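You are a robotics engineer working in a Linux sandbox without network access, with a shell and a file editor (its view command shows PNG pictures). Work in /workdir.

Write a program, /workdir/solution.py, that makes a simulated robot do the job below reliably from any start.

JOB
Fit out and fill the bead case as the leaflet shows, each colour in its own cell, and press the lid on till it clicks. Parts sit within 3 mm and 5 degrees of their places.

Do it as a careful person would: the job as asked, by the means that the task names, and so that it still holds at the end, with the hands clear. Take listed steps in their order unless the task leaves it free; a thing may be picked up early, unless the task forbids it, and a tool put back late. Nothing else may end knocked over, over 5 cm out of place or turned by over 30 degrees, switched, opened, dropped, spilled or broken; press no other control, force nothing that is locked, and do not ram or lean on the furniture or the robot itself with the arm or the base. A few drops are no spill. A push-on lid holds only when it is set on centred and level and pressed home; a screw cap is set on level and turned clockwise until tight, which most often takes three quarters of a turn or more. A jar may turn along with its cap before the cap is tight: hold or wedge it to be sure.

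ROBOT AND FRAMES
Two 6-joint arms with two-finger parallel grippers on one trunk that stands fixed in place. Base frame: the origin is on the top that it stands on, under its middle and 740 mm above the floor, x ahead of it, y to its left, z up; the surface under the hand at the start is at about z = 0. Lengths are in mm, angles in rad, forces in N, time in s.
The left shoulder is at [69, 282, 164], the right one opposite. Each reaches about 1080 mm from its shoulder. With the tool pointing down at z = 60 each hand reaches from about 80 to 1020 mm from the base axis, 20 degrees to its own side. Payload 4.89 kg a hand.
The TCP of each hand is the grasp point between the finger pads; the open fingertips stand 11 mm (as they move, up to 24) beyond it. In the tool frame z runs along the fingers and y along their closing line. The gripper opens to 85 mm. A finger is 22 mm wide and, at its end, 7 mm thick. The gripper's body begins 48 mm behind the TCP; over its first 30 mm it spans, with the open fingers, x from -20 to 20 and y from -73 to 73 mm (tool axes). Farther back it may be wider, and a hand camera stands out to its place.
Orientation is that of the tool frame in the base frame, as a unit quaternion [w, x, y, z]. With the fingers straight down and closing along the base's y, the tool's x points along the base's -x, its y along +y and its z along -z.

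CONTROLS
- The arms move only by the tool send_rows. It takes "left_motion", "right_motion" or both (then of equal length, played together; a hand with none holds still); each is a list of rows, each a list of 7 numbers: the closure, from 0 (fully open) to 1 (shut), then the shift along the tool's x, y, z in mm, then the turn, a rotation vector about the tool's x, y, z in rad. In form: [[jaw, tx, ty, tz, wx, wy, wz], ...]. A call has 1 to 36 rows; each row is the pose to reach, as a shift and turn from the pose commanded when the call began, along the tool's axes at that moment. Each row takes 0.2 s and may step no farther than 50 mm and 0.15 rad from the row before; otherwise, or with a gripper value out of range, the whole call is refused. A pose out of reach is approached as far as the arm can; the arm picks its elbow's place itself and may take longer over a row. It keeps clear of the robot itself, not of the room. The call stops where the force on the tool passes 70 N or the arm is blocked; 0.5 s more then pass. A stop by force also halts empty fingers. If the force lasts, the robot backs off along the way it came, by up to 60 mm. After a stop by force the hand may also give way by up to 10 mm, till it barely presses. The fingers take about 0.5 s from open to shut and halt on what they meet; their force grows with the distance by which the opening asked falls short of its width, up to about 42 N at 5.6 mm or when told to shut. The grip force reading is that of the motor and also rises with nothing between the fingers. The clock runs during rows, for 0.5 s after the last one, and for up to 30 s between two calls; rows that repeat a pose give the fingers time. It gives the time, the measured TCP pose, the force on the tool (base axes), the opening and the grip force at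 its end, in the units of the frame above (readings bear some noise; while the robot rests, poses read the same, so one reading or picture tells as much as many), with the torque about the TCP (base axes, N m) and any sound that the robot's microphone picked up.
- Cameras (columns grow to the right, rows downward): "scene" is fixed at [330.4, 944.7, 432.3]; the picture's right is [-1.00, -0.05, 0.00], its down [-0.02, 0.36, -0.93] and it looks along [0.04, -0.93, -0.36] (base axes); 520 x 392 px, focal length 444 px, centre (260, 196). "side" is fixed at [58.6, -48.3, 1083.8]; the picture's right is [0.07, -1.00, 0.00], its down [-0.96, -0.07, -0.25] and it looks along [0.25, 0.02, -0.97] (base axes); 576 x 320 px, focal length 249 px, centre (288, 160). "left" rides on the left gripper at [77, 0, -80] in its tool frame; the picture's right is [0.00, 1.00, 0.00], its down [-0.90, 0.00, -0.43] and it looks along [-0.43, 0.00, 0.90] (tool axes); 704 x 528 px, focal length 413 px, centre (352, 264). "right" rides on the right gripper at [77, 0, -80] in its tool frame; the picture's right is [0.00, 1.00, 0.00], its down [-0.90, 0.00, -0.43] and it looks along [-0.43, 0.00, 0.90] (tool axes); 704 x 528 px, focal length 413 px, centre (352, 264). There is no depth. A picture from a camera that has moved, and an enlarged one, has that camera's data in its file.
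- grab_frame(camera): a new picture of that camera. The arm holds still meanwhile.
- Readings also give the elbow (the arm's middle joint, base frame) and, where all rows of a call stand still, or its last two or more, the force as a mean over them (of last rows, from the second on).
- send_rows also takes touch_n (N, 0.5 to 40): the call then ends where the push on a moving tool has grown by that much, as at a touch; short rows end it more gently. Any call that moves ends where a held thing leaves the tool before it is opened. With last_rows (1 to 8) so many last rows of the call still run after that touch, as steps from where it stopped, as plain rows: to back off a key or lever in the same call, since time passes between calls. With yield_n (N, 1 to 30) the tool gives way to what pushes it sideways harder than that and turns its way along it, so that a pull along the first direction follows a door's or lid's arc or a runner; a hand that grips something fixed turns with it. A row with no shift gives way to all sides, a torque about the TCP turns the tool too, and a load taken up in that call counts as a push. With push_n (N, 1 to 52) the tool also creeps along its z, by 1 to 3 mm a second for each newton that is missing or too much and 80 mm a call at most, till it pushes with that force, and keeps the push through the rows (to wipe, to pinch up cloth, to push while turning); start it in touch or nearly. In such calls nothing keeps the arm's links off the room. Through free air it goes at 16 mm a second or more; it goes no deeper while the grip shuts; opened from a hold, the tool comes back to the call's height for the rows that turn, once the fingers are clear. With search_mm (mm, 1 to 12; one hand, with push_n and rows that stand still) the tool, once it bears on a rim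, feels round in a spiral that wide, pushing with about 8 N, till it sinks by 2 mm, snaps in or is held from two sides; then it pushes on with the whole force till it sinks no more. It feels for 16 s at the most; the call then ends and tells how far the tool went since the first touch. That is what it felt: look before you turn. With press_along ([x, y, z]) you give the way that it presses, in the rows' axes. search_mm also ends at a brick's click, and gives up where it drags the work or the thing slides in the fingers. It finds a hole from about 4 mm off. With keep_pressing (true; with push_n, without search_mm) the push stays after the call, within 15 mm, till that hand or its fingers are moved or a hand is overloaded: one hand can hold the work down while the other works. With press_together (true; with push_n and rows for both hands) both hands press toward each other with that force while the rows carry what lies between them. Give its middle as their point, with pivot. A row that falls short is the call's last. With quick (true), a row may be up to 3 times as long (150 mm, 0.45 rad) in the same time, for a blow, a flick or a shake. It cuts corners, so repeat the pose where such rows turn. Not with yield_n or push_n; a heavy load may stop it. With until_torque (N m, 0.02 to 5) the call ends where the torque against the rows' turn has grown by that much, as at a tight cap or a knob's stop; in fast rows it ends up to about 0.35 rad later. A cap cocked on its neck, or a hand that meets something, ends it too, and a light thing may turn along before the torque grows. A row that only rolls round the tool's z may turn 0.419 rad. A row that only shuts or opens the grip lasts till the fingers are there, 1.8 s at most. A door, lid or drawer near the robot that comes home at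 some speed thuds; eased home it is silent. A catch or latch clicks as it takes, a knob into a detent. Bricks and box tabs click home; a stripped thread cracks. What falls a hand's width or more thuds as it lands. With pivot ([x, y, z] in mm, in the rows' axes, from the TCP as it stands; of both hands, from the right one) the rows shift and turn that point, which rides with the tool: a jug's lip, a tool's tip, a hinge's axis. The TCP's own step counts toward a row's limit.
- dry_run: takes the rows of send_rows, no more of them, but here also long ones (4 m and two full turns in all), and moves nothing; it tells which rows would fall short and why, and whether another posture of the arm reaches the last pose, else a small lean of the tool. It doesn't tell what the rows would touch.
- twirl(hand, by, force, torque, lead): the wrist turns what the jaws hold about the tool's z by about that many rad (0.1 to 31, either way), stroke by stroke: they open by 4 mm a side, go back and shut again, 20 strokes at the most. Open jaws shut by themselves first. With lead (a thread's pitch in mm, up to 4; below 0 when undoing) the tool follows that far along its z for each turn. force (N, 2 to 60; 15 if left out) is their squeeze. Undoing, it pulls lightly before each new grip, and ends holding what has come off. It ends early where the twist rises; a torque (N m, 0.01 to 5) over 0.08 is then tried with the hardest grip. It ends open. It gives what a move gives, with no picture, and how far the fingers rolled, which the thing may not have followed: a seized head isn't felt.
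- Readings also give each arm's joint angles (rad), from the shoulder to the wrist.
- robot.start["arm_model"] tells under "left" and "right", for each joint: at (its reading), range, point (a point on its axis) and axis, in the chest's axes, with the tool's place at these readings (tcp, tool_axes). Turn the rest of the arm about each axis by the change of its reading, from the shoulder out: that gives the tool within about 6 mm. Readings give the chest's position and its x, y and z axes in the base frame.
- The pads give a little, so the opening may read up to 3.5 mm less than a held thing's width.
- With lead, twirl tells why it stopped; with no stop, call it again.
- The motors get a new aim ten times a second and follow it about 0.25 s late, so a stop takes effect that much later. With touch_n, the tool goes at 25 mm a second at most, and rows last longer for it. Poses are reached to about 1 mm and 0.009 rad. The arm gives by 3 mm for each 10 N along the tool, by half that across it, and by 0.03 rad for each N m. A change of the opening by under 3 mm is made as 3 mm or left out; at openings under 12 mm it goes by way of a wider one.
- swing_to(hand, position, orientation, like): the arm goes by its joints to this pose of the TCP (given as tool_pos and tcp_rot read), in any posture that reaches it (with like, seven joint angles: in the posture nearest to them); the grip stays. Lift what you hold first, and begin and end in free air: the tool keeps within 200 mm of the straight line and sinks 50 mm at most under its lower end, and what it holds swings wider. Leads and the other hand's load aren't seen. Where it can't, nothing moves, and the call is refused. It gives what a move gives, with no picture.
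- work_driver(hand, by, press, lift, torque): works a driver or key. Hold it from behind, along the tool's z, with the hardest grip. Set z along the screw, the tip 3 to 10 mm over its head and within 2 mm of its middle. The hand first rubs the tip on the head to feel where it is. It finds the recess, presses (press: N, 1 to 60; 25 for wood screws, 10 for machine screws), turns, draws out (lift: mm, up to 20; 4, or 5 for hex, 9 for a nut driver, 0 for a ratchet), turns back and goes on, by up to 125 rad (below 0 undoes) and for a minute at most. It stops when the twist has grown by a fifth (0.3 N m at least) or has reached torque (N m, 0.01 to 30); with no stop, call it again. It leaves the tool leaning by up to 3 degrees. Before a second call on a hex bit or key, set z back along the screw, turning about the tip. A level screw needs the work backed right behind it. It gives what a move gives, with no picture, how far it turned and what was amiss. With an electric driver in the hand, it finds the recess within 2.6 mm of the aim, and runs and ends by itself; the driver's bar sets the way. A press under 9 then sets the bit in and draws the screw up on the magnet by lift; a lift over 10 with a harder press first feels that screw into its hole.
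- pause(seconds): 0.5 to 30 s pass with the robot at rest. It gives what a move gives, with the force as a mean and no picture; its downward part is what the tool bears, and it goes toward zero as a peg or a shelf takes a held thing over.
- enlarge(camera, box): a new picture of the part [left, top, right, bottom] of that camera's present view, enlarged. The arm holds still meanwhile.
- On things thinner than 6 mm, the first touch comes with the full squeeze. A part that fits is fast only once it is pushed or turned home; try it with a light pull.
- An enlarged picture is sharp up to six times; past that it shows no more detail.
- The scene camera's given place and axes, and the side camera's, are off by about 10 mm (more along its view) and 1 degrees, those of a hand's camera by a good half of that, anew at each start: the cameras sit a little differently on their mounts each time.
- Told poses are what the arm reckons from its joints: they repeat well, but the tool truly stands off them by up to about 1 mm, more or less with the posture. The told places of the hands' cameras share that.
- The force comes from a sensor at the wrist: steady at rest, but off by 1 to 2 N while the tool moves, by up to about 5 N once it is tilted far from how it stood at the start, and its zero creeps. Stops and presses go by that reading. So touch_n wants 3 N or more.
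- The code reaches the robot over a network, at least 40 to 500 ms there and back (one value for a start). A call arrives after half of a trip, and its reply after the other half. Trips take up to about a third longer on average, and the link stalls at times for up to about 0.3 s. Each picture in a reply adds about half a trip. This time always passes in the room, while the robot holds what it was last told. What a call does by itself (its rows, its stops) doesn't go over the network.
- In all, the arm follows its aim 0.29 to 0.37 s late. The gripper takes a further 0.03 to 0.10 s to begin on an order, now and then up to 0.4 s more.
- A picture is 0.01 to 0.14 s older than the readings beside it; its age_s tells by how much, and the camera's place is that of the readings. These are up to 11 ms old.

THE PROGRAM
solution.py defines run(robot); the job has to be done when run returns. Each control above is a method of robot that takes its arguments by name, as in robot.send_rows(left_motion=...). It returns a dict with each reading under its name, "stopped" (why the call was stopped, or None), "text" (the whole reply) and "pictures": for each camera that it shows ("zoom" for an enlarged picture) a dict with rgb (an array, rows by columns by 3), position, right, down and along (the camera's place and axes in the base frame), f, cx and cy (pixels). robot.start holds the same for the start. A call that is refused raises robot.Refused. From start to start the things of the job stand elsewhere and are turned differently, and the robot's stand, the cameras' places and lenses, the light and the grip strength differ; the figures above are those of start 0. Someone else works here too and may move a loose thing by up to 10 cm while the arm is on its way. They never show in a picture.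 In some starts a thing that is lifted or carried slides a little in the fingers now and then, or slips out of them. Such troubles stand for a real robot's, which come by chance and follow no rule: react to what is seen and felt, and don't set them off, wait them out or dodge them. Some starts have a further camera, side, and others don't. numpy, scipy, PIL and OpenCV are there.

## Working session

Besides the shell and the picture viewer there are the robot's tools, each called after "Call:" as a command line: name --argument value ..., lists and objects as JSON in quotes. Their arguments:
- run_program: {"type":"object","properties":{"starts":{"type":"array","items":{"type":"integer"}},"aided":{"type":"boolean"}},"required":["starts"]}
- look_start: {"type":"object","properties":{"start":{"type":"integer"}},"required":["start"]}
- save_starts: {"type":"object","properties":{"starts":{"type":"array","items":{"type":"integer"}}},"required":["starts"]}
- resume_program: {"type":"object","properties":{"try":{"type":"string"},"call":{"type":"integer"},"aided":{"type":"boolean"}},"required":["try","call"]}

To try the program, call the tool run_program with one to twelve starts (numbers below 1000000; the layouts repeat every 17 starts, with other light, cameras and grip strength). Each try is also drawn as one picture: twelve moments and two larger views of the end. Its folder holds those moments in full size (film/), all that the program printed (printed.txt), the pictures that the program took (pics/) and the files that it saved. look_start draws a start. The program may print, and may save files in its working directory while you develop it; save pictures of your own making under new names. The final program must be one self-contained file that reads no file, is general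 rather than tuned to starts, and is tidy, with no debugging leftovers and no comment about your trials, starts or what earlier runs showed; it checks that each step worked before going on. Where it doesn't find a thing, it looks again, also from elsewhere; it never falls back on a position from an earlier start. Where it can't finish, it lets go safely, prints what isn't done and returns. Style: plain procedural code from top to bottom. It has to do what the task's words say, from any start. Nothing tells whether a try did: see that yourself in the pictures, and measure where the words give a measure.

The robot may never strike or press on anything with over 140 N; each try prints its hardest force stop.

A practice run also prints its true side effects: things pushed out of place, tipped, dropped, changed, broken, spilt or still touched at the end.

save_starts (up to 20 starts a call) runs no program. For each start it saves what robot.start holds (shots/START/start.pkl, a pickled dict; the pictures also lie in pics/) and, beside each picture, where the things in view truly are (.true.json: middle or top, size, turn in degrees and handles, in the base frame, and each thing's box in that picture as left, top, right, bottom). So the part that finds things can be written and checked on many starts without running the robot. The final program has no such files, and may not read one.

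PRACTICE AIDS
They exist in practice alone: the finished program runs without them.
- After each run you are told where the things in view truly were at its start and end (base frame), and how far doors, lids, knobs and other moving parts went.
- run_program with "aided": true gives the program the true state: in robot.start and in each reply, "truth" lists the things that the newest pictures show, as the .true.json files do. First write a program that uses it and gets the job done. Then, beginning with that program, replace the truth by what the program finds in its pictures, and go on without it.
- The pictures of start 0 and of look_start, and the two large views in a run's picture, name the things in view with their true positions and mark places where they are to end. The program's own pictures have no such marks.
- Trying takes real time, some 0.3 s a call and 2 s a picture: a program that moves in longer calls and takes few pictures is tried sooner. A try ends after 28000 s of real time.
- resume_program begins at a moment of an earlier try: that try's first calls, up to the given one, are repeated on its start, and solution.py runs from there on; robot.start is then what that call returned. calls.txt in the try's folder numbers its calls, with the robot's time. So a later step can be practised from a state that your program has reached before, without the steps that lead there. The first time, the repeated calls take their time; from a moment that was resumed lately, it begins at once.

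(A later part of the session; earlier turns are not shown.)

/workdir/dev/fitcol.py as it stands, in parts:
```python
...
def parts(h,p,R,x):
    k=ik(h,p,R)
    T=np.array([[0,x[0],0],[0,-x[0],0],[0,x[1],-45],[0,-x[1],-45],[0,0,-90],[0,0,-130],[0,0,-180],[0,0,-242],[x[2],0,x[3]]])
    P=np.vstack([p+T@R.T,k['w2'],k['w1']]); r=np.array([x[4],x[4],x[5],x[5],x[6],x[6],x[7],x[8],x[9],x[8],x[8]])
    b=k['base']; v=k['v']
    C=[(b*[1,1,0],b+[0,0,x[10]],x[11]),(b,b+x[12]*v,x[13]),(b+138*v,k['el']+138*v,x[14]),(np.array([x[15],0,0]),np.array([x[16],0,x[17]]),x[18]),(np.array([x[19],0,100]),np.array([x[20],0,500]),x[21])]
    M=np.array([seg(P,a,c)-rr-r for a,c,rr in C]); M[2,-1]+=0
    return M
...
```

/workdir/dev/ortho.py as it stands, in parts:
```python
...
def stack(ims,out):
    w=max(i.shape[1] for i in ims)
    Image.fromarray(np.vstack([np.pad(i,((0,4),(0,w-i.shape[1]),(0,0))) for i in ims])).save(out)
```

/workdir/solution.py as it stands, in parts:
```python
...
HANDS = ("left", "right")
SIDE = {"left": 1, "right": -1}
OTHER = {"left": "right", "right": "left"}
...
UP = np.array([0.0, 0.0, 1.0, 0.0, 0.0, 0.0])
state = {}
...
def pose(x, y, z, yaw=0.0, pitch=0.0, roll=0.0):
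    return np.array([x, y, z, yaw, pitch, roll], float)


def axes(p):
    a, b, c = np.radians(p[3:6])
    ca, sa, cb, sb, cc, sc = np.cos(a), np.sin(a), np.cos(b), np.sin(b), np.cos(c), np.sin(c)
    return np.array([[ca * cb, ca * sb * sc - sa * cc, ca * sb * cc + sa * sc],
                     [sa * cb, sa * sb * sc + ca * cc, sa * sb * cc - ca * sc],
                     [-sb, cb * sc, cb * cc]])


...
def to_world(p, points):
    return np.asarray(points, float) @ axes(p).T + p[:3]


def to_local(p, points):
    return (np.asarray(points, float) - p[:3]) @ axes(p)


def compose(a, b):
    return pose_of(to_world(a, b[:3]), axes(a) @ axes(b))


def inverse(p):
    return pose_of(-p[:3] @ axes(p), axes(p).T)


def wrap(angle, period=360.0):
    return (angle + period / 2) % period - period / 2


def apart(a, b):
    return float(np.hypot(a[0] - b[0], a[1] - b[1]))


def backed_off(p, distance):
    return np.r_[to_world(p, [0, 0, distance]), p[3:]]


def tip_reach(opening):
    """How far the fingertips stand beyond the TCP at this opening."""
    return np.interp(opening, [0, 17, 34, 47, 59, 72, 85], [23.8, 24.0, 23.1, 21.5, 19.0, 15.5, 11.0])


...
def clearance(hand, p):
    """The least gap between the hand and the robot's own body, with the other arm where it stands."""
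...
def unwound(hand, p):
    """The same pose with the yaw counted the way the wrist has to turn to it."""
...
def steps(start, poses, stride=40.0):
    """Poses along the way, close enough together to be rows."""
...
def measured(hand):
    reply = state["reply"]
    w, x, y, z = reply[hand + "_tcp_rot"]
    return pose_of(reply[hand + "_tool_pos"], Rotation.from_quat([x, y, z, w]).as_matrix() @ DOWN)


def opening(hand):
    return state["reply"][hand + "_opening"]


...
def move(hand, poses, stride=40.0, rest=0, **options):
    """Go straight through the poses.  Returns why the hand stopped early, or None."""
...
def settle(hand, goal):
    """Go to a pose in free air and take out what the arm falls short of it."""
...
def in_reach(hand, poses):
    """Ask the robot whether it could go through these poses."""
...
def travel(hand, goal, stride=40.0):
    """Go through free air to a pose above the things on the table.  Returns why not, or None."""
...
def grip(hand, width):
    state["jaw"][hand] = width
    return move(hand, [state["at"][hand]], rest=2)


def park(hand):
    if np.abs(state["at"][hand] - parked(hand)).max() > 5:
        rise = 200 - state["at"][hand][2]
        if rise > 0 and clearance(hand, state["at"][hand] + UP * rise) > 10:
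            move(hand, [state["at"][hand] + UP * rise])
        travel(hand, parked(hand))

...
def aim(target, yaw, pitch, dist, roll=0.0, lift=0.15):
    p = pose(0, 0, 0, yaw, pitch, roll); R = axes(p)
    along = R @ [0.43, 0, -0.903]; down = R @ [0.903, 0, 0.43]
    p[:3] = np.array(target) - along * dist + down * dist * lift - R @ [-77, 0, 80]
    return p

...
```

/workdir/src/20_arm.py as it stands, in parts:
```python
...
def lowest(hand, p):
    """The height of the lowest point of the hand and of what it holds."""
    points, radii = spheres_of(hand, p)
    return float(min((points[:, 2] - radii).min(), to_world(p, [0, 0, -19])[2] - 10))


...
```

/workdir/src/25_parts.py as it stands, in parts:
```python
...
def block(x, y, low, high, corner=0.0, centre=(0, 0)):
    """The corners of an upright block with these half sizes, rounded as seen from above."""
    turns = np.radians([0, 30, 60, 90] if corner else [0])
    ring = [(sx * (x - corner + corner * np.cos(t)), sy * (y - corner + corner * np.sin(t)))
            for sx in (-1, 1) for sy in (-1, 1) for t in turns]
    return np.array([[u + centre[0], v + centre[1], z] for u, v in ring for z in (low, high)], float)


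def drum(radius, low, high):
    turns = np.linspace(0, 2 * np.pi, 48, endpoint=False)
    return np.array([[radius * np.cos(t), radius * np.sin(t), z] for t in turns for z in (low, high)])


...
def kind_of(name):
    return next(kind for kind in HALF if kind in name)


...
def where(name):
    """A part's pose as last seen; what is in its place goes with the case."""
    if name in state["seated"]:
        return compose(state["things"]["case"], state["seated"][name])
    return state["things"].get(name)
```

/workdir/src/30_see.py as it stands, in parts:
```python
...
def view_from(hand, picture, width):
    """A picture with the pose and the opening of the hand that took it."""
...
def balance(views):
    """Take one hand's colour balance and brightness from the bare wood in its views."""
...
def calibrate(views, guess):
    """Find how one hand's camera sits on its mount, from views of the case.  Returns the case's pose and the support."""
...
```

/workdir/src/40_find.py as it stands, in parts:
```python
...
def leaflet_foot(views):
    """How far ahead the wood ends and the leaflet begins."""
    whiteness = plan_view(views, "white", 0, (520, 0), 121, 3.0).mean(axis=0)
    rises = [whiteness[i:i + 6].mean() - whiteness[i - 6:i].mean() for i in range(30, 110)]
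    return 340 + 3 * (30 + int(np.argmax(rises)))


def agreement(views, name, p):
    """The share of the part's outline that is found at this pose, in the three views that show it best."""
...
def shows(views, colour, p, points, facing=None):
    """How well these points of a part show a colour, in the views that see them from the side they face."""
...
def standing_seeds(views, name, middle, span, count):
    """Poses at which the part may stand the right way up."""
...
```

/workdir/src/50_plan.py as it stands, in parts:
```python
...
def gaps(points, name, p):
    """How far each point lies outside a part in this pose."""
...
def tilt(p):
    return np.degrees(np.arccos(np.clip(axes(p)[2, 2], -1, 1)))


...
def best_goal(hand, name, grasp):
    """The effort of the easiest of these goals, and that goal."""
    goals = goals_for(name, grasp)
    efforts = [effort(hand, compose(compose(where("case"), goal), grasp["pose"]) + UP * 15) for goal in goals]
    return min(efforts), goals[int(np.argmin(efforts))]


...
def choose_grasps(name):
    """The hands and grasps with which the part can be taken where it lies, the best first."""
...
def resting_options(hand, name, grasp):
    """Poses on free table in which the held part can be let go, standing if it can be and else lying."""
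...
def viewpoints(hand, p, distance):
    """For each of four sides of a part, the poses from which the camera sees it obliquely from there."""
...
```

```bash
cd /workdir; cat >> src/40_find.py <<'E'


def unclaimed(name, p):
    """Whether no other known part stands at this place."""
    return all(gaps(p[None, :3], other, where(other))[0] > 1
               for other in state["things"] if other not in (name, "case", "rack")) or name in ("case", "rack")


def right_way_round(views, name, p):
    """Of the poses with the same outline, the one in which the part's marks are where they belong."""
    kind, standing = kind_of(name), tilt(p) < 12
    turns = [pose(0, 0, 0), pose(0, 0, 0, 180)]
    if not standing:
        turns += [pose(0, 0, 0, 0, 0, 180), pose(0, 0, 0, 180, 0, 180)]
    if kind == "pot":
        turns = [pose(0, 0, 0), pose(0, 0, 30, 0, 180)]

    def marks(q):
        if kind == "case":
            ribs = [[x + side, 65, z] for x in (-45, 0, 45) for side in (-3, 3) for z in (0, 8)]
            label = [[x, -72, z] for x in (-12, 0, 12) for z in (-3, 0, 3)]
            return shows(views, "busy", q, ribs, [0, -1, 0]) + 0.5 * shows(views, "white", q, label, [0, -1, 0])
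        if kind == "short divider":
            depths = (-2.5, -4, -5.5) if standing else (-3, -6, -9, -12)
            return -shows(views, "dark", q, [[x + dx, 0, z] for x in (-47.2, 4) for dx in (-0.7, 0.7) for z in depths])
        if kind == "long divider":
            return -shows(views, "white", q, [[x, 0, z] for x in (-45, 0, 45) for z in (3, 6, 9, 12)])
        if kind == "clip box":
            return shows(views, "busy", q, [[x, 0, z] for x in range(-60, 61, 8) for z in (-14, -8)])
        body = drum(8, -15, -5)[::7]
        return shows(views, "busy", q, body) - (to_world(q, [0, 0, -21])[2] < -5)

    if kind in ("rack", "lid") or (standing and kind in ("long divider", "clip box")):
        return p
    return max((compose(p, turn) for turn in turns), key=marks)


def locate(views, name, middle, span):
    """The pose in which the part stands within a span of this place, or None."""
    enough = 0.62 if kind_of(name) == "short divider" else 0.42
    for guess in standing_seeds(views, name, middle, span, 5):
        p = fit(views, name, guess, (6, 6, 0, 3, 0, 0), (9, 4, 3))[0]
        if unclaimed(name, p) and agreement(views, name, p) > enough:
            return p if kind_of(name) == "pot" else right_way_round(views, name, p)
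    return None
E
cat > src/60_job.py <<'E'


# ---------------------------------------------------------------- looking

TABLE_MIDDLE, TABLE_SPAN = (280, 0), 520
SURVEY = [(440, 330, 340, 20), (440, 80, 340, 20), (300, 40, 340, 30), (330, 230, 330, 40), (340, 230, 190, 60)]
AROUND_CASE = [(0, 25, 300), (0, -15, 260), (-80, 0, 240), (-150, 5, 260), (-80, 35, 250), (70, 0, 240)]


def look(hand):
    reply = state["robot"].grab_frame(camera=hand)
    keep(hand, reply)
    return view_from(hand, reply["pictures"][hand], opening(hand))


def work_with(hand):
    park(OTHER[hand])
    state["busy"] = hand


def hand_for(p):
    return state["busy"] if abs(p[1]) < 120 else "left" if p[1] > 0 else "right"


def look_from(hand, poses):
    return [look(hand) for p in poses if travel(hand, p) is None]


def survey(hand):
    """Views of one hand's half of the table."""
    work_with(hand)
    state["jaw"][hand] = 85
    return look_from(hand, [pose(x, y * SIDE[hand], z, 0, pitch) for x, y, z, pitch in SURVEY])


def look_at(hand, p, distance, count):
    """Views of a place from this many sides."""
    views = []
    for poses in viewpoints(hand, p, distance):
        if len(views) < count and any(travel(hand, q) is None for q in poses[:3]):
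            views.append(look(hand))
    return views


def learn_the_table():
    """Calibrate both hands' cameras on the case and find the parts.  Returns whether the case was found."""
    views = []
    for hand in reversed(HANDS):
        wide = survey(hand)
        balance(wide)
        for guess in standing_seeds(views + wide, "case", TABLE_MIDDLE, TABLE_SPAN, 3):
            state["mount"][hand] = np.zeros(6)
            close = look_from(hand, [aim(guess + UP * 14, yaw * SIDE[hand], pitch, far) for yaw, pitch, far in AROUND_CASE])
            if len(close) >= 3:
                case, support = calibrate(close + wide, calibrate(close, guess)[0])
                note("calibrated", hand, state["mount"][hand], support, case)
                if support > 0.55:
                    break
        else:
            return False
        views += wide + close
    state["leaflet"] = leaflet_foot(views) - 8
    things = state["things"]
    things["case"] = right_way_round(views, "case", case)
    for name in ["rack", *PLACES]:
        p = locate(views, name, TABLE_MIDDLE, TABLE_SPAN)
        note("found", name, p)
        if p is not None:
            things[name] = p
    order_dividers()
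    return True


def order_dividers():
    """Number the dividers from the long ones' end of the rack on, so that each is taken with one side free."""
    things = state["things"]
    long, short = ([name for name in step if name in things] for step in STEPS[:2])
    if long and short:
        way = np.mean([things[name] for name in short], axis=0) - np.mean([things[name] for name in long], axis=0)
        for names in (long, short):
            things.update(zip(names, sorted((things[name] for name in names), key=lambda p: p[:2] @ way[:2])))


def search(name):
    """Find a part anew, first about where it was last known and then on the whole table.  Returns whether it is found."""
    state["seated"].pop(name, None)
    last = state["things"].pop(name, None)
    note("SEARCH", name, last)
    places = [] if last is None else [last]
    for attempt in range(4):
        if not places:
            views = survey(OTHER[state["busy"]])
            views += survey(OTHER[state["busy"]])
            places = standing_seeds(views, name, TABLE_MIDDLE, TABLE_SPAN, 3)
        if not places:
            break
        place = pose(*places.pop(0)[:2], 20)
        hand = hand_for(place)
        work_with(hand)
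        state["jaw"][hand] = 85
        views = look_at(hand, place, 270, 4)
        p = locate(views, name, place, 190) if views else None
        if p is not None:
            note("FOUND", name, p)
            state["things"][name] = p
            return True
    return False


def update_case(views, name="case"):
    """Fit the case anew.  Returns how far it has moved, or None if it isn't there."""
    before = where("case")
    p, support = fit(views, name, before, (4, 4, 0, 2, 0, 0), (14, 5, 3))
    note("case", p - before, support)
    if support < 0.55:
        return None
    state["things"]["case"] = p
    return apart(p, before) + 1.5 * abs(wrap(p[3] - before[3]))


def update_part(views, name):
    """Fit a resting part anew.  Returns how far it has moved, or None if it isn't there."""
    before = where(name)
    p, support = fit(views, name, before, (4, 4, 0, 0 if kind_of(name) == "pot" else 2, 0, 0), (14, 5, 3))
    shift = to_local(before, p[:3])
    note("part", name, shift, wrap(p[3] - before[3]), support, off_truth(name, p))
    if support < 0.4:
        return None
    if "divider" in name and len(views) == 1 and abs(shift[1]) < 2.5:
        # Seen edge on, a divider's ends are less sure than its sides.
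        p[:3] = to_world(before, np.clip(shift, [-1, -3, -3], [1, 3, 3]))
    state["things"][name] = p
    return apart(p, before)


def examine(name):
    """Look at a short divider from both sides to see which of its ends is notched."""
    hand = hand_for(where(name))
    work_with(hand)
    views = look_at(hand, where(name), 190, 2)
    if not views or update_part(views, name) is None:
        return search(name)
    state["things"][name] = right_way_round(views, name, where(name))
    return True


# ---------------------------------------------------------------- taking and carrying

def holds(hand, grasp):
    return abs(opening(hand) - grasp["width"]) < (1.7 if grasp["width"] < 5 else 3.5)


def set_load(hand, name, grasp):
    x, y, z = HALF[kind_of(name)]
    corners = drum(x, -z, z)[::5] if kind_of(name) == "pot" else np.vstack([block(x * k, y, -z, z) for k in (0, 0.5, 1)])
    state["load"][hand] = np.c_[to_local(grasp["pose"], corners), np.zeros(len(corners))]
    state["things"].pop(name, None)


def release(hand, name, grasp, width):
    """Open the fingers; the part is then taken to be where the hand had it."""
    state["things"][name] = compose(state["at"][hand], inverse(grasp["pose"]))
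    state["load"][hand] = np.zeros((0, 4))
    grip(hand, width)


def way_out(hand, p):
    """Poses that lead up from this one until the hand and its load are above everything on the table."""
    tops = [to_world(where(name), block(*HALF[kind_of(name)][:2], -HALF[kind_of(name)][2], HALF[kind_of(name)][2]))[:, 2].max()
            for name in state["things"] if apart(where(name), p) < 400]
    height = max(tops + [52]) + 9
    for back in (0, 30, 60, 90):
        aside = backed_off(p + UP * 12, back)
        above = aside + UP * max(0, height - lowest(hand, aside))
        if clearance(hand, above) > min(12, clearance(hand, p) - 3):
            break
    return [aside, above]


def withdraw(hand):
    """Take the empty hand out the way it came, and up."""
    back = backed_off(state["at"][hand], 30)
    move(hand, [back, *way_out(hand, back)], rest=1)


def recover(hand, name, grasp):
    """After a part has slipped from the fingers, let it come to rest and find it."""
    note("LOST", name, state["at"][hand])
    state["things"][name] = compose(state["at"][hand], inverse(grasp["pose"]))
    state["load"][hand] = np.zeros((0, 4))
    move(hand, way_out(hand, state["at"][hand]), rest=8)
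    return search(name)


def hover(name):
    """Bring a hand over the part, ready to take it.  Returns the hand and the grasp, or None."""
    for hand, grasp in choose_grasps(name):
        work_with(hand)
        at = unwound(hand, compose(where(name), grasp["pose"]))
        start = backed_off(at, 75)
        above = start if lowest(hand, start) > 60 else way_out(hand, start)[1]
        state["jaw"][hand] = grasp["wide"]
        if travel(hand, above) is None and in_reach(hand, [start, at, at + UP * 12]):
            note("grasp", name, hand, grasp["use"], grasp["wide"], at)
            return hand, grasp
    return None


def close_on(hand, name, grasp):
    """Go in, checking on the way that the part is still there, and shut the fingers.  Returns whether they hold it."""
    def target():
        return unwound(hand, compose(where(name), grasp["pose"]))

    for back in (75, 28):
        settle(hand, backed_off(target(), back))
        moved = update_part([look(hand)], name)
        if moved is None or moved > 5:
            return False
    at, flat = target(), grasp["width"] == 30
    settle(hand, backed_off(at, 24))
    if flat:
        # A divider that lies flat is taken with the fingertips just clear of what it lies on.
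        if move(hand, [backed_off(at, -4)], stride=3, touch_n=4):
            move(hand, [backed_off(state["at"][hand], 2.2)])
    else:
        move(hand, [at], stride=8, touch_n=8)
    if to_local(at, measured(hand)[:3])[2] < 4:
        grip(hand, 0)
        if holds(hand, grasp):
            return True
        grip(hand, grasp["wide"])
    state["failed"].append((name, hand, grasp["use"]))
    return False


def take(name):
    """Pick a part up.  Returns the hand and the grasp, or None."""
    for _ in range(5):
        choice = hover(name)
        if choice is None:
            return None
        hand, grasp = choice
        if close_on(hand, name, grasp):
            set_load(hand, name, grasp)
            move(hand, [state["at"][hand] + UP * 12], stride=8) or move(hand, way_out(hand, state["at"][hand] - UP * 12), rest=1)
            if holds(hand, grasp):
                return hand, grasp
            found = recover(hand, name, grasp)
        else:
            withdraw(hand)
            found = search(name)
        if not found:
            return None
    return None


def set_down(hand, name, grasp):
    """Put the held part on free table and find it there."""
    for p in resting_options(hand, name, grasp):
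        at = unwound(hand, compose(p, grasp["pose"]))
        if travel(hand, way_out(hand, at)[1]) is None or not holds(hand, grasp):
            break
    else:
        return False
    if holds(hand, grasp):
        move(hand, [at + UP * 14]) or move(hand, [at - UP * 3], stride=5, touch_n=4)
    if not holds(hand, grasp):
        return recover(hand, name, grasp)
    release(hand, name, grasp, grasp["width"] + 14)
    withdraw(hand)
    state["things"][name] = p
    return tilt(p) < 1 or search(name)


# ---------------------------------------------------------------- putting in

def in_hand(view, hand, name, grasp):
    """The grasp as the hand's own camera sees it; the part is then marked as being in the way of that view."""
    kind = kind_of(name)
    guess = compose(measured(hand), inverse(grasp["pose"]))
    doubt = (3, 3, 3, 0, 0, 0) if kind == "pot" else (2, 1, 3, 1, 2, 0)
    p, support = fit([view], name, guess, doubt, (14, 5, 3))
    level = state["at"][hand] * [0, 0, 0, 1, 0, 0]
    error = np.r_[to_local(level, p[:3] - guess[:3])[:2], 0, wrap(p[3] - guess[3]), 0, 0] * (support > 0.5)
    note("in hand", to_local(level, p[:3] - guess[:3]), wrap(p[3:] - guess[3:]), support, off_truth(name, guess))
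    limit = {"pot": (5, 2, 0, 0, 0, 0), "lid": (0.5, 1.5, 0, 1, 0, 0)}.get(kind, (1, 1.5, 0, 1, 0, 0))
    error = np.clip(error, np.negative(limit), limit)
    p = guess + np.r_[to_world(level, error[:3]), error[3:]]
    if kind != "lid":
        x, y, z = HALF[kind]
        view["in the way"] = [to_world(p, drum(x, -z, z) if kind == "pot" else block(x, y, -z, z))]
        view.pop("hidden")
    return compose(inverse(p), measured(hand))


def line_up(hand, name, grasp, goal, height, nudge):
    """Bring the held part over its goal by sight.  Returns the hand's pose at the goal, or None."""
    def target(held):
        return unwound(hand, compose(compose(where("case"), goal + pose(*nudge, 0)), held))

    for _ in range(4):
        above = target(grasp["pose"]) + UP * height
        if travel(hand, compose(above, pose(-20, 0, 0)) * [1, 1, 0, 1, 1, 1] + UP * (above[2] + 4)) or not holds(hand, grasp):
            return None
        view = look(hand)
        held = in_hand(view, hand, name, grasp)
        before = where("case")
        moved = update_case([view], "veiled case" if name == "lid" else "case")
        if name == "lid" and moved is not None and moved < 2.5:
            state["things"]["case"] = before
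        if moved is None:
            p = locate(look_at(hand, before, 300, 3), "case", before, 160)
            if p is None:
                return None
            state["things"]["case"] = p
        elif moved < 5:
            at = target(held)
            return at if settle(hand, at + UP * height) is None else None
    return None


def lower(hand, name, at):
    """Lower the held part into its place.  Returns whether it got there."""
    kind = kind_of(name)
    if kind == "lid":
        return press_lid(hand, at)
    if kind == "clip box":
        # The channel is too narrow for the fingers, which stop just above the case's rim.
        at = at + UP * (53.5 + tip_reach(20) - at[2])
        move(hand, [at], stride=4, touch_n=5)
        return measured(hand)[2] - at[2] < 3
    move(hand, [at - UP * 2.5], stride=4, touch_n=5 if kind == "pot" else 10)
    note("lowered", measured(hand)[2] - at[2])
    return measured(hand)[2] - at[2] < 9


def press_lid(hand, at):
    """Set the lid on and press it down by steps.  Returns whether it clicked."""
    move(hand, [at - UP * 3], stride=2, touch_n=5)
    note("lid touch", measured(hand)[2] - at[2])
    for _ in range(12):
        heard = state["reply"]["text"]
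        if "snap" in heard or "click" in heard:
            move(hand, [state["at"][hand] - UP * 2, at + UP])
            return True
        if state["reply"][hand + "_contact_force"][2] > 40:
            break
        move(hand, [state["at"][hand] - UP * 2], rest=1)
    return False


def sits_right(views, name):
    """Whether the part is seen in its place; if so it counts as seated there."""
    kind, place = kind_of(name), PLACES[name]
    doubt = (4, 4, 2, 0, 0, 0) if kind == "pot" else (2, 3, 2, 2, 2, 0) if len(views) > 1 else (3, 3, 0, 2, 0, 0)
    p, support = fit(views, name, compose(where("case"), place), doubt, (12, 5, 3))
    error = compose(inverse(compose(where("case"), place)), p)
    note("SITS", name, error, support, off_place(name))
    if support < 0.35 or np.linalg.norm(error[:2]) > 2.7 or abs(error[2]) > 3.5 or np.abs(error[3:]).max() > 4:
        return False
    state["seated"][name] = compose(place, error * [1, 1, 0, 0, 0, 0])
    return True


def put_in(hand, name, grasp):
    """Put the held part in its place and check it.  Returns whether it sits there."""
    kind = kind_of(name)
    goal = best_goal(hand, name, grasp)[1]
    height = 15 if kind == "lid" else 57
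    for nudge in ((0, 0), (0, 0), (1.5, 1), (-1.5, -1), (1.5, -1), (-1.5, 1)):
        at = line_up(hand, name, grasp, goal, height, nudge)
        home = at is not None and lower(hand, name, at)
        if not holds(hand, grasp):
            recover(hand, name, grasp)
            return False
        if home:
            break
        note("JAM", name)
        if at is not None:
            move(hand, [at + UP * height], stride=10)
    else:
        set_down(hand, name, grasp)
        return False
    release(hand, name, grasp, {"pot": 37.5, "clip box": 24.5, "lid": 40}.get(kind, 14))
    if kind == "pot" and PLACES[name][1] > 0:
        move(hand, [state["at"][hand] + np.r_[axes(where("case")) @ [0, 3, 3], 0, 0, 0]], stride=1.5)
    move(hand, [state["at"][hand] + UP * 12], stride=4)
    move(hand, [compose(state["at"][hand], pose(-20, 0, 0)) * [1, 1, 0, 1, 1, 1] + UP * (at[2] + 85)][:0] + [state["at"][hand] + UP * 45])
    state["jaw"][hand] = 60
    move(hand, [compose(state["at"][hand], pose(-20, 0, 0)) + UP * 30], rest=1)
    views = [look(hand)]
    if "divider" in kind:
        views += look_at(hand, compose(where("case"), PLACES[name]), 210, 1)
    update_case(views, "veiled case" if kind == "lid" else "case")
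    if sits_right(views, name):
        return True
    search(name)
    return False


def fit_in(name):
    """Take one part and put it in its place.  Returns whether it sits there."""
    note("==", name)
    if name not in state["things"] and not search(name):
        return False
    if kind_of(name) == "short divider" and not examine(name):
        return False
    for _ in range(6):
        choice = take(name) if name in state["things"] else None
        if choice is None:
            return False
        hand, grasp = choice
        if grasp["use"] == "put in":
            if put_in(hand, name, grasp):
                return True
        elif not set_down(hand, name, grasp):
            return False
    return False


def do_the_job():
    for hand in HANDS:
        move(hand, [state["at"][hand] * [1, 1, 0, 1, 1, 1] + UP * 345])
    for hand in HANDS:
        park(hand)
    if not learn_the_table():
        return
    for step in STEPS:
        for name in list(step) * 3:
            if name not in state["seated"]:
                fit_in(name)
        if any(name not in state["seated"] for name in step):
            return


def run(robot):
    state.update(robot=robot, reply=robot.start, busy="right", leaflet=520.0, things={}, seated={}, failed=[], gain={})
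    for key, value in (("jaw", 85), ("mount", np.zeros(6)), ("load", np.zeros((0, 4)))):
        state[key] = dict.fromkeys(HANDS, value)
    state["commanded"] = {hand: measured(hand) for hand in HANDS}
    state["at"] = {hand: measured(hand) * [1, 1, 1, 0, 0, 0] for hand in HANDS}
    try:
        do_the_job()
    except robot.Refused as refusal:
        print("The robot refused a call:", refusal)
    for hand in HANDS:
        park(hand)
    missing = [name for name in PLACES if name not in state["seated"]]
    print("Not in place: " + ", ".join(missing) if missing else "The case is filled and its lid is on.")
E
cat > src/dev_trace.py <<'E'

# ---- development only
import pickle, traceback
LOG = []; TRUTH = []; PICS = [True]
_f = None
def note(*a):
    global _f
    if _f is None:
        _f = open("trace.txt", "w")
    print(*[np.round(x, 1).tolist() if isinstance(x, np.ndarray) else (round(float(x), 2) if isinstance(x, (float, np.floating)) else x) for x in a], file=_f, flush=True)
def _truth(reply):
    t = reply.get("truth"); t = t["things"] if isinstance(t, dict) else t
    if t: TRUTH[:] = t
def trace(kind, hand, p, reply):
    extra = [l for l in reply["text"].split("\n") if not l.startswith(("left_", "right_", "left j", "right j", "chest", "time_s"))]
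    note("   ", reply["time_s"], hand[0], p, "err", measured(hand)[:3] - p[:3], "F", reply[hand + "_contact_force"], "op", reply[hand + "_opening"], reply[hand + "_grasp_force"], *extra)
def keep(hand, reply):
    import inspect
    _truth(reply); picture = reply["pictures"][hand]
    tag = ">".join(f.function for f in inspect.stack(0)[2:7] if f.function not in ("<listcomp>", "<genexpr>", "fit_in", "do_the_job", "run", "_run"))
    ok, png = cv2.imencode(".png", picture["rgb"][..., ::-1], [cv2.IMWRITE_PNG_COMPRESSION, 1])
    LOG.append(dict(tag=tag, hand=hand, pic={k: v for k, v in picture.items() if k != "rgb"}, png=png, truth=reply.get("truth"),
                    read={k: v for k, v in state["reply"].items() if k not in ("pictures", "truth", "text")},
                    things={k: where(k) for k in state["things"]}, seated=dict(state["seated"])))
    note("  pic", len(LOG) - 1, tag, hand)
def _nearest(name, p):
    n = {"pot": "bead pot", "case": "bead case", "lid": "case lid"}.get(kind_of(name), kind_of(name))
    c = [t for t in TRUTH if t["name"] == n]
    return min(c, key=lambda t: np.linalg.norm(np.array(t["centre"]) - p[:3])) if c else None
def off_truth(name, p):
    t = _nearest(name, p)
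    return "" if t is None else f"| true {np.round(to_local(p * [1,1,1,1,0,0], t['centre']), 1).tolist()} yaw {wrap(t['yaw'] - p[3], 180):.1f} tilt {t['tilt']}"
def off_place(name):
    c = _nearest("case", np.zeros(3))
    if c is None: return ""
    c = pose(*c["centre"], c["yaw"]); c[:3] = to_world(c, [0, .5, 0]); p = compose(c, PLACES[name]); t = _nearest(name, p)
    return "" if t is None else f"| true {np.round(to_local(p, t['centre']), 1).tolist()} yaw {wrap(t['yaw'] - p[3], 180):.1f} tilt {t['tilt']}"
def dump():
    pickle.dump(LOG, open("log.pkl", "wb")); pickle.dump({k: state[k] for k in ("mount", "gain", "leaflet")}, open("cal.pkl", "wb"))
_run = run
def run(robot):
    try:
        _run(robot)
    except Exception:
        traceback.print_exc(); note(traceback.format_exc())
    dump()
E
cat > dev/build.sh <<'E'
#!/bin/bash
cd /workdir; cat src/[1-8]*.py src/dev_trace.py "$@" > solution.py; python -m pyflakes solution.py 2>/dev/null | head; python -m py_compile solution.py
E
chmod +x dev/build.sh; dev/build.sh; df -h /workdir | tail -1; du -sh runs
```

```text
/dev/vda        252G  4.2G   77G   6% /
2.7G	runs
```

Call:
run_program --starts '[14,15]' --aided true

```text
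start 14: the program ran to its end; ended at 1356 s after 2937 calls; force stops 10, the hardest at 126 N; side effects: none; picture: runs/014_start14/film.png
truly, at the start (base frame, mm): bead case middle [293.0, 22.0, 26.0], turned -94.0 degrees; long divider middle [459.0, 221.0, 19.0], turned -86.0 degrees; long divider middle [426.0, 218.0, 19.0], turned -86.0 degrees; short divider middle [328.0, 211.0, 19.0], turned -86.0 degrees; short divider middle [361.0, 213.0, 19.0], turned -86.0 degrees; short divider middle [393.0, 216.0, 19.0], turned -86.0 degrees; bead pot middle [130.0, -291.0, 21.0], turned 168.0 degrees; bead pot middle [421.0, 6.0, 21.0], turned -13.0 degrees; bead pot middle [555.0, 320.0, 21.0], turned -14.0 degrees; bead pot middle [234.0, -227.0, 21.0], turned 7.0 degrees; bead pot middle [334.0, 324.0, 21.0], turned -128.0 degrees; bead pot middle [38.0, -131.0, 21.0], turned -56.0 degrees; bead pot middle [99.0, 126.0, 21.0], turned 73.0 degrees; bead pot middle [485.0, -24.0, 21.0], turned -52.0 degrees; clip box middle [125.0, -13.0, 20.0], turned 80.0 degrees; case lid middle [407.0, -330.0, 19.0], turned -114.0 degrees
truly, at the end (base frame, mm): bead case middle [297.0, 23.0, 26.0], turned -94.0 degrees; long divider middle [314.0, 23.0, 19.0], turned -94.0 degrees; long divider middle [263.0, 26.0, 19.0], turned -94.0 degrees; short divider middle [281.0, 61.0, 36.0], turned -127.0 degrees; short divider middle [271.0, 219.0, 8.0], turned -172.0 degrees; short divider middle [490.0, 219.0, 24.0], turned 178.0 degrees; bead pot middle [421.0, 6.0, 21.0], turned -13.0 degrees; bead pot middle [555.0, 320.0, 21.0], turned -14.0 degrees; bead pot middle [234.0, -227.0, 21.0], turned 7.0 degrees; bead pot middle [334.0,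 324.0, 21.0], turned -128.0 degrees; bead pot middle [38.0, -131.0, 21.0], turned -56.0 degrees; bead pot middle [99.0, 126.0, 21.0], turned 73.0 degrees; bead pot middle [485.0, -24.0, 21.0], turned -52.0 degrees; clip box middle [125.0, -13.0, 20.0], turned 80.0 degrees; case lid middle [407.0, -330.0, 19.0], turned -114.0 degrees; medium peg bar middle [393.0, 510.0, 13.0], turned -88.0 degrees
Not in place: short divider 1, short divider 2, short divider 3, red pot, orange pot, yellow pot, green pot, teal pot, blue pot, purple pot, pink pot, clip box, lid

start 15: the program ran to its end; ended at 1023 s after 882 calls; force stops 0; side effects: none; picture: runs/014_start15/film.png
truly, at the start (base frame, mm): bead case middle [337.0, -12.0, 26.0], turned -91.0 degrees; long divider middle [442.0, 212.0, 19.0], turned -80.0 degrees; long divider middle [409.0, 207.0, 19.0], turned -80.0 degrees; short divider middle [312.0, 189.0, 19.0], turned -80.0 degrees; short divider middle [344.0, 195.0, 19.0], turned -80.0 degrees; short divider middle [377.0, 201.0, 19.0], turned -80.0 degrees; bead pot middle [459.0, -102.0, 21.0], turned 94.0 degrees; bead pot middle [463.0, -24.0, 21.0], turned -44.0 degrees; bead pot middle [471.0, 46.0, 21.0], turned -78.0 degrees; bead pot middle [160.0, -261.0, 21.0], turned -87.0 degrees; bead pot middle [232.0, 277.0, 21.0], turned 64.0 degrees; bead pot middle [220.0, -77.0, 21.0], turned 105.0 degrees; bead pot middle [496.0, 284.0, 21.0], turned -13.0 degrees; bead pot middle [325.0, 348.0, 21.0], turned -125.0 degrees; clip box middle [192.0, 63.0, 20.0], turned -79.0 degrees; case lid middle [350.0, -291.0, 19.0], turned -103.0 degrees
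truly, at the end (base frame, mm): bead case middle [338.0, -13.0, 26.0], turned -91.0 degrees; long divider middle [356.0, -14.0, 19.0], turned -91.0 degrees; long divider middle [305.0, -13.0, 19.0], turned -91.0 degrees; short divider middle [320.0, 166.0, 27.0], turned -72.0 degrees; short divider middle [352.0, -14.0, 19.0], turned -1.0 degrees; short divider middle [353.0, 31.0, 19.0], turned -1.0 degrees; bead pot middle [459.0, -102.0, 21.0], turned 94.0 degrees; bead pot middle [463.0, -24.0, 21.0], turned -44.0 degrees; bead pot middle [471.0, 46.0, 21.0], turned -78.0 degrees; bead pot middle [160.0, -261.0, 21.0], turned -87.0 degrees; bead pot middle [232.0, 277.0, 21.0], turned 64.0 degrees; bead pot middle [220.0, -77.0, 21.0], turned 105.0 degrees; bead pot middle [496.0, 284.0, 21.0], turned -13.0 degrees; bead pot middle [325.0, 348.0, 21.0], turned -125.0 degrees; clip box middle [192.0, 63.0, 20.0], turned -79.0 degrees; case lid middle [350.0, -291.0, 19.0], turned -103.0 degrees
Not in place: short divider 3, red pot, orange pot, yellow pot, green pot, teal pot, blue pot, purple pot, pink pot, clip box, lid
```

```bash
cd /workdir; wc -l src/*.py dev/*; cat src/10_head.py src/20_arm.py
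```

```text
   75 src/10_head.py
  241 src/20_arm.py
   93 src/25_parts.py
  269 src/30_see.py
  136 src/40_find.py
  205 src/50_plan.py
  449 src/60_job.py
  231 src/aided_main.py
   46 src/dev_trace.py
   29 src/test_drop.py
   76 dev/ba.py
   35 dev/base.py
    2 dev/build.sh
   18 dev/events.py
   53 dev/fitcol.py
   64 dev/lib.py
   31 dev/ortho.py
   10 dev/show.py
 2063 total
"""Fit out and fill the bead case as its leaflet shows, then press the lid on.

Lengths are in mm.  A hand's pose is [x, y, z, yaw, pitch, roll] with the angles in degrees;
at zero angles the fingers point down and close along y.  A thing's pose has the same form.
The case's own x runs along it to the right and its y from the label to the ribbed back wall.
"""
import cv2
import numpy as np
from scipy.ndimage import map_coordinates
from scipy.optimize import least_squares, linear_sum_assignment
from scipy.spatial.transform import Rotation

HANDS = ("left", "right")
SIDE = {"left": 1, "right": -1}
OTHER = {"left": "right", "right": "left"}
DOWN = np.diag([-1.0, 1.0, -1.0])
UP = np.array([0.0, 0.0, 1.0, 0.0, 0.0, 0.0])

state = {}


# ---------------------------------------------------------------- geometry

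def pose(x, y, z, yaw=0.0, pitch=0.0, roll=0.0):
    return np.array([x, y, z, yaw, pitch, roll], float)


def axes(p):
    a, b, c = np.radians(p[3:6])
    ca, sa, cb, sb, cc, sc = np.cos(a), np.sin(a), np.cos(b), np.sin(b), np.cos(c), np.sin(c)
    return np.array([[ca * cb, ca * sb * sc - sa * cc, ca * sb * cc + sa * sc],
                     [sa * cb, sa * sb * sc + ca * cc, sa * sb * cc - ca * sc],
                     [-sb, cb * sc, cb * cc]])


def pose_of(position, matrix):
    pitch = np.arctan2(-matrix[2, 0], np.hypot(matrix[0, 0], matrix[1, 0]))
    angles = [np.arctan2(matrix[1, 0], matrix[0, 0]), pitch, np.arctan2(matrix[2, 1], matrix[2, 2])]
    if np.cos(pitch) < 1e-6:
        angles = [np.arctan2(-matrix[0, 1], matrix[1, 1]), pitch, 0.0]
    return np.r_[position, np.degrees(angles)]


def to_world(p, points):
    return np.asarray(points, float) @ axes(p).T + p[:3]


def to_local(p, points):
    return (np.asarray(points, float) - p[:3]) @ axes(p)


def compose(a, b):
    return pose_of(to_world(a, b[:3]), axes(a) @ axes(b))


def inverse(p):
    return pose_of(-p[:3] @ axes(p), axes(p).T)


def wrap(angle, period=360.0):
    return (angle + period / 2) % period - period / 2


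def apart(a, b):
    return float(np.hypot(a[0] - b[0], a[1] - b[1]))


def backed_off(p, distance):
    return np.r_[to_world(p, [0, 0, distance]), p[3:]]


def tip_reach(opening):
    """How far the fingertips stand beyond the TCP at this opening."""
    return np.interp(opening, [0, 17, 34, 47, 59, 72, 85], [23.8, 24.0, 23.1, 21.5, 19.0, 15.5, 11.0])


# ---------------------------------------------------------------- reach

# Spheres that enclose a hand, in the axes of its pose: x, y, z, radius.
HAND_SPHERES = np.array([[0, 44, 0, 17], [0, -44, 0, 17], [0, 54, 45, 25], [0, -54, 45, 25], [0, 0, 90, 53],
                         [0, 0, 130, 53], [0, 0, 180, 42], [0, 0, 242, 53], [-82, 0, 102, 22]], float)
LEAFLET_TOP = 250.0
MAST = [([33, 0, 0], [-2, 0, 78], 33), ([4, 0, 100], [-104, 0, 500], 15)]


def arm_posture(hand, p):
    """Inverse kinematics of the elbow-up arm: its joint angles and joint places, or None."""
    side, turn = SIDE[hand], axes(p)
    base = np.array([60.0, 420.0 * side, 164.0])
    wrist = p[:3] + 242 * turn[:, 2]
    span = apart(wrist, base)
    if span < 140:
        return None
    heading = np.arctan2(wrist[1] - base[1], wrist[0] - base[0]) + side * np.arcsin(134 / span)
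    ahead = np.array([np.cos(heading), np.sin(heading), 0])
    across = np.array([-ahead[1], ahead[0], 0])
    link = np.cross(across, turn[:, 2])
    bend = np.linalg.norm(link)
    if bend < 0.3:
        return None
    link /= bend
    middle = wrist - 100 * link
    inner = middle + 127 * side * across
    out, rise = (inner - base) @ ahead, inner[2] - base[2]
    cos_elbow = (out ** 2 + rise ** 2 - 425 ** 2 - 392 ** 2) / (2 * 425 * 392)
    if abs(cos_elbow) > 0.98:
        return None
    elbow = np.arccos(cos_elbow)
    shoulder = np.arctan2(out, rise) - np.arctan2(392 * np.sin(elbow), 425 + 392 * cos_elbow)
    nod = shoulder + elbow + np.arctan2(link[2], link @ ahead)
    spin = np.arctan2(np.cross(link, turn[:, 0]) @ turn[:, 2], link @ turn[:, 0])
    if elbow > 2.84 or shoulder < -1.6 or not -1.1 < nod < 4.7 or abs(spin) > 3.0:
        return None
    inward = -side * across
    upper = 425 * (np.sin(shoulder) * ahead + [0, 0, np.cos(shoulder)])
    links = [(base * [1, 1, 0], base + [0, 0, 8], 95), (base, base + 139 * inward, 85),
             (base + 138 * inward, base + 138 * inward + upper, 55)]
    return {"yaw": np.degrees(heading + spin), "wrist": [middle, inner], "links": links}


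def distance_to_segment(points, a, b):
    a, b = np.asarray(a, float), np.asarray(b, float)
    share = np.clip((points - a) @ (b - a) / max((b - a) @ (b - a), 1e-9), 0, 1)
    return np.linalg.norm(points - a - share[:, None] * (b - a), axis=1)


def spheres_of(hand, p):
    """The middles and the radii of spheres that enclose the hand and what it holds."""
    spheres = np.vstack([HAND_SPHERES, state["load"][hand]])
    return to_world(p, spheres[:, :3]), spheres[:, 3]


def clearance(hand, p):
    """The least gap between the hand and the robot's own body, with the other arm parked."""
    arm = arm_posture(hand, p)
    if arm is None:
        return -100.0
    points, radii = spheres_of(hand, p)
    points, radii = np.vstack([points, arm["wrist"]]), np.r_[radii, 53, 53]
    links = arm["links"] + PARKED_LINKS[OTHER[hand]] + MAST
    return float(min((distance_to_segment(points, a, b) - radius - radii).min() for a, b, radius in links))


def room(hand, p):
    """The least gap between the hand and the leaflets, which lean back along the table's far side."""
    points, radii = spheres_of(hand, p)
    slope = (state["leaflet"] - points[:, 0]) * 0.8 + points[:, 2] * 0.6
    return float((np.maximum(slope, points[:, 2] - LEAFLET_TOP) - radii).min())


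def lowest(hand, p):
    """The height of the lowest point of the hand and of what it holds."""
    points, radii = spheres_of(hand, p)
    return float(min((points[:, 2] - radii).min(), to_world(p, [0, 0, -19])[2] - 10))


def parked(hand):
    return pose(400, 480 * SIDE[hand], 340)


PARKED_LINKS = {hand: arm_posture(hand, parked(hand))["links"] for hand in HANDS}


def unwound(hand, p):
    """The same pose with the yaw counted the way the wrist has to turn to it."""
    arm = arm_posture(hand, p)
    p = np.array(p, float)
    if arm is not None:
        p[3] = arm["yaw"] + wrap(p[3] - arm["yaw"])
    return p


def steps(start, poses, stride=40.0):
    """Poses along the way, close enough together to be rows."""
    out = []
    for goal in poses:
        change = goal - start
        count = int(max(np.linalg.norm(change[:3]) / stride, np.abs(change[3:]).sum() / 7.5)) + 1
        out += [start + change * (i + 1) / count for i in range(count)]
        start = goal
    return out


def routes(hand, start, goal):
    """Ways to the goal that go no lower than their lower end, the plainest of the clear ones first."""
    level = max(start[2], goal[2])
    ways = [[goal]]
    for x, y, z in ((330, 150, level), (330, 150, level + 70), (400, 250, level + 40), (280, 30, level + 40),
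                    (380, 100, max(level, 260))):
        at = [x, y * SIDE[hand], z]
        leave, arrive = np.r_[at, start[3:]], np.r_[at, goal[3:]]
        ways += [[(leave + arrive) / 2, goal], [leave, arrive, goal],
                 [leave, leave * [1, 1, 1, 1, 0, 0], arrive * [1, 1, 1, 1, 0, 0], arrive, goal]]
    needs = [(measure, min(enough, measure(hand, start) - 4, measure(hand, goal) - 4))
             for measure, enough in ((clearance, 15), (room, 20), (lowest, 58))]
    rest = []
    for way in ways:
        path = steps(start, way)
        lack = max(need - min(measure(hand, p) for p in path) for measure, need in needs)
        if lack <= 0:
            yield way
        else:
            rest.append((lack, way))
    for lack, way in sorted(rest, key=lambda entry: entry[0])[:3]:
        if lack < 20:
            yield way


# ---------------------------------------------------------------- motion

def measured(hand):
    reply = state["reply"]
    w, x, y, z = reply[hand + "_tcp_rot"]
    return pose_of(reply[hand + "_tool_pos"], Rotation.from_quat([x, y, z, w]).as_matrix() @ DOWN)


def opening(hand):
    return state["reply"][hand + "_opening"]


def rows_for(hand, poses):
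    """Rows that take the hand from the pose now commanded through these poses."""
    origin = state["commanded"][hand]
    tool = axes(origin) @ DOWN
    closure = float(np.clip(1 - state["jaw"][hand] / 85, 0, 1))
    return [[closure, *((p[:3] - origin[:3]) @ tool),
             *Rotation.from_matrix(tool.T @ axes(p) @ DOWN).as_rotvec()] for p in poses]


def batches(start, poses):
    """Split a row of poses into calls that are short enough and turn by less than half a turn."""
    batch = []
    for p in poses:
        if len(batch) == 36 or (batch and np.abs(p[3:] - start[3:]).sum() > 160):
            yield batch
            start, batch = batch[-1], []
        batch.append(p)
    yield batch


def resync(hand):
    """Take the pose where the hand stands as the commanded one."""
    now = measured(hand)
    now[3] = state["at"][hand][3] + wrap(now[3] - state["at"][hand][3])
    state["commanded"][hand] = now
    state["at"][hand] = unwound(hand, now)


def move(hand, poses, stride=40.0, rest=0, **options):
    """Go straight through the poses.  Returns why the hand stopped early, or None."""
    path = steps(state["at"][hand], poses, stride)
    for batch in batches(state["at"][hand], path + path[-1:] * rest):
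        reply = state["robot"].send_rows(**{hand + "_motion": rows_for(hand, batch)}, **options)
        state["reply"] = reply
        trace("move", hand, batch[-1], reply)
        now = measured(hand)
        if reply["stopped"]:
            fine = steps(state["at"][hand], batch, 0.5)
            misses = [np.linalg.norm(p[:3] - now[:3]) + np.abs(wrap(p[3:] - now[3:])).sum() * 0.2 for p in fine]
            state["at"][hand] = state["commanded"][hand] = fine[int(np.argmin(misses))]
            if min(misses) > 3:
                resync(hand)
            return reply["stopped"]
        state["at"][hand] = state["commanded"][hand] = batch[-1]
        if "out of reach" in reply["text"]:
            resync(hand)
            return "out of reach"
    return None


def settle(hand, goal):
    """Go to a pose in free air and take out what the arm falls short of it."""
    stop = move(hand, [goal], rest=1)
    for _ in range(2):
        error = compose(inverse(goal), measured(hand))
        if stop or (np.abs(error[:3]).max() < 0.55 and np.abs(error[3:]).max() < 0.35):
            break
        state["commanded"][hand] = measured(hand)
        stop = move(hand, [goal], rest=1)
    return stop


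def in_reach(hand, poses):
    """Ask the robot whether it could go through these poses."""
    path = steps(state["at"][hand], poses, 60.0)
    picks = np.unique(np.linspace(0, len(path) - 1, min(len(path), 36)).round().astype(int))
    try:
        reply = state["robot"].dry_run(**{hand + "_motion": rows_for(hand, [path[i] for i in picks])})
    except state["robot"].Refused as refusal:
        note("DRY refused", refusal)
        return False
    if "short" in reply["text"]:
        note("DRY", poses[-1], reply["text"][:200])
    return "short" not in reply["text"]


def travel(hand, goal, stride=40.0):
    """Go through free air to a pose above the things on the table.  Returns why not, or None."""
    goal = unwound(hand, goal)
    for way in routes(hand, state["at"][hand], goal):
        if in_reach(hand, way):
            return move(hand, way, stride, rest=1)
    return "no way"


def grip(hand, width):
    state["jaw"][hand] = width
    return move(hand, [state["at"][hand]], rest=2)


def park(hand):
    if np.abs(state["at"][hand] - parked(hand)).max() > 5:
        rise = 200 - state["at"][hand][2]
        if rise > 0 and clearance(hand, state["at"][hand] + UP * rise) > 10:
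            move(hand, [state["at"][hand] + UP * rise])
        travel(hand, parked(hand))
```

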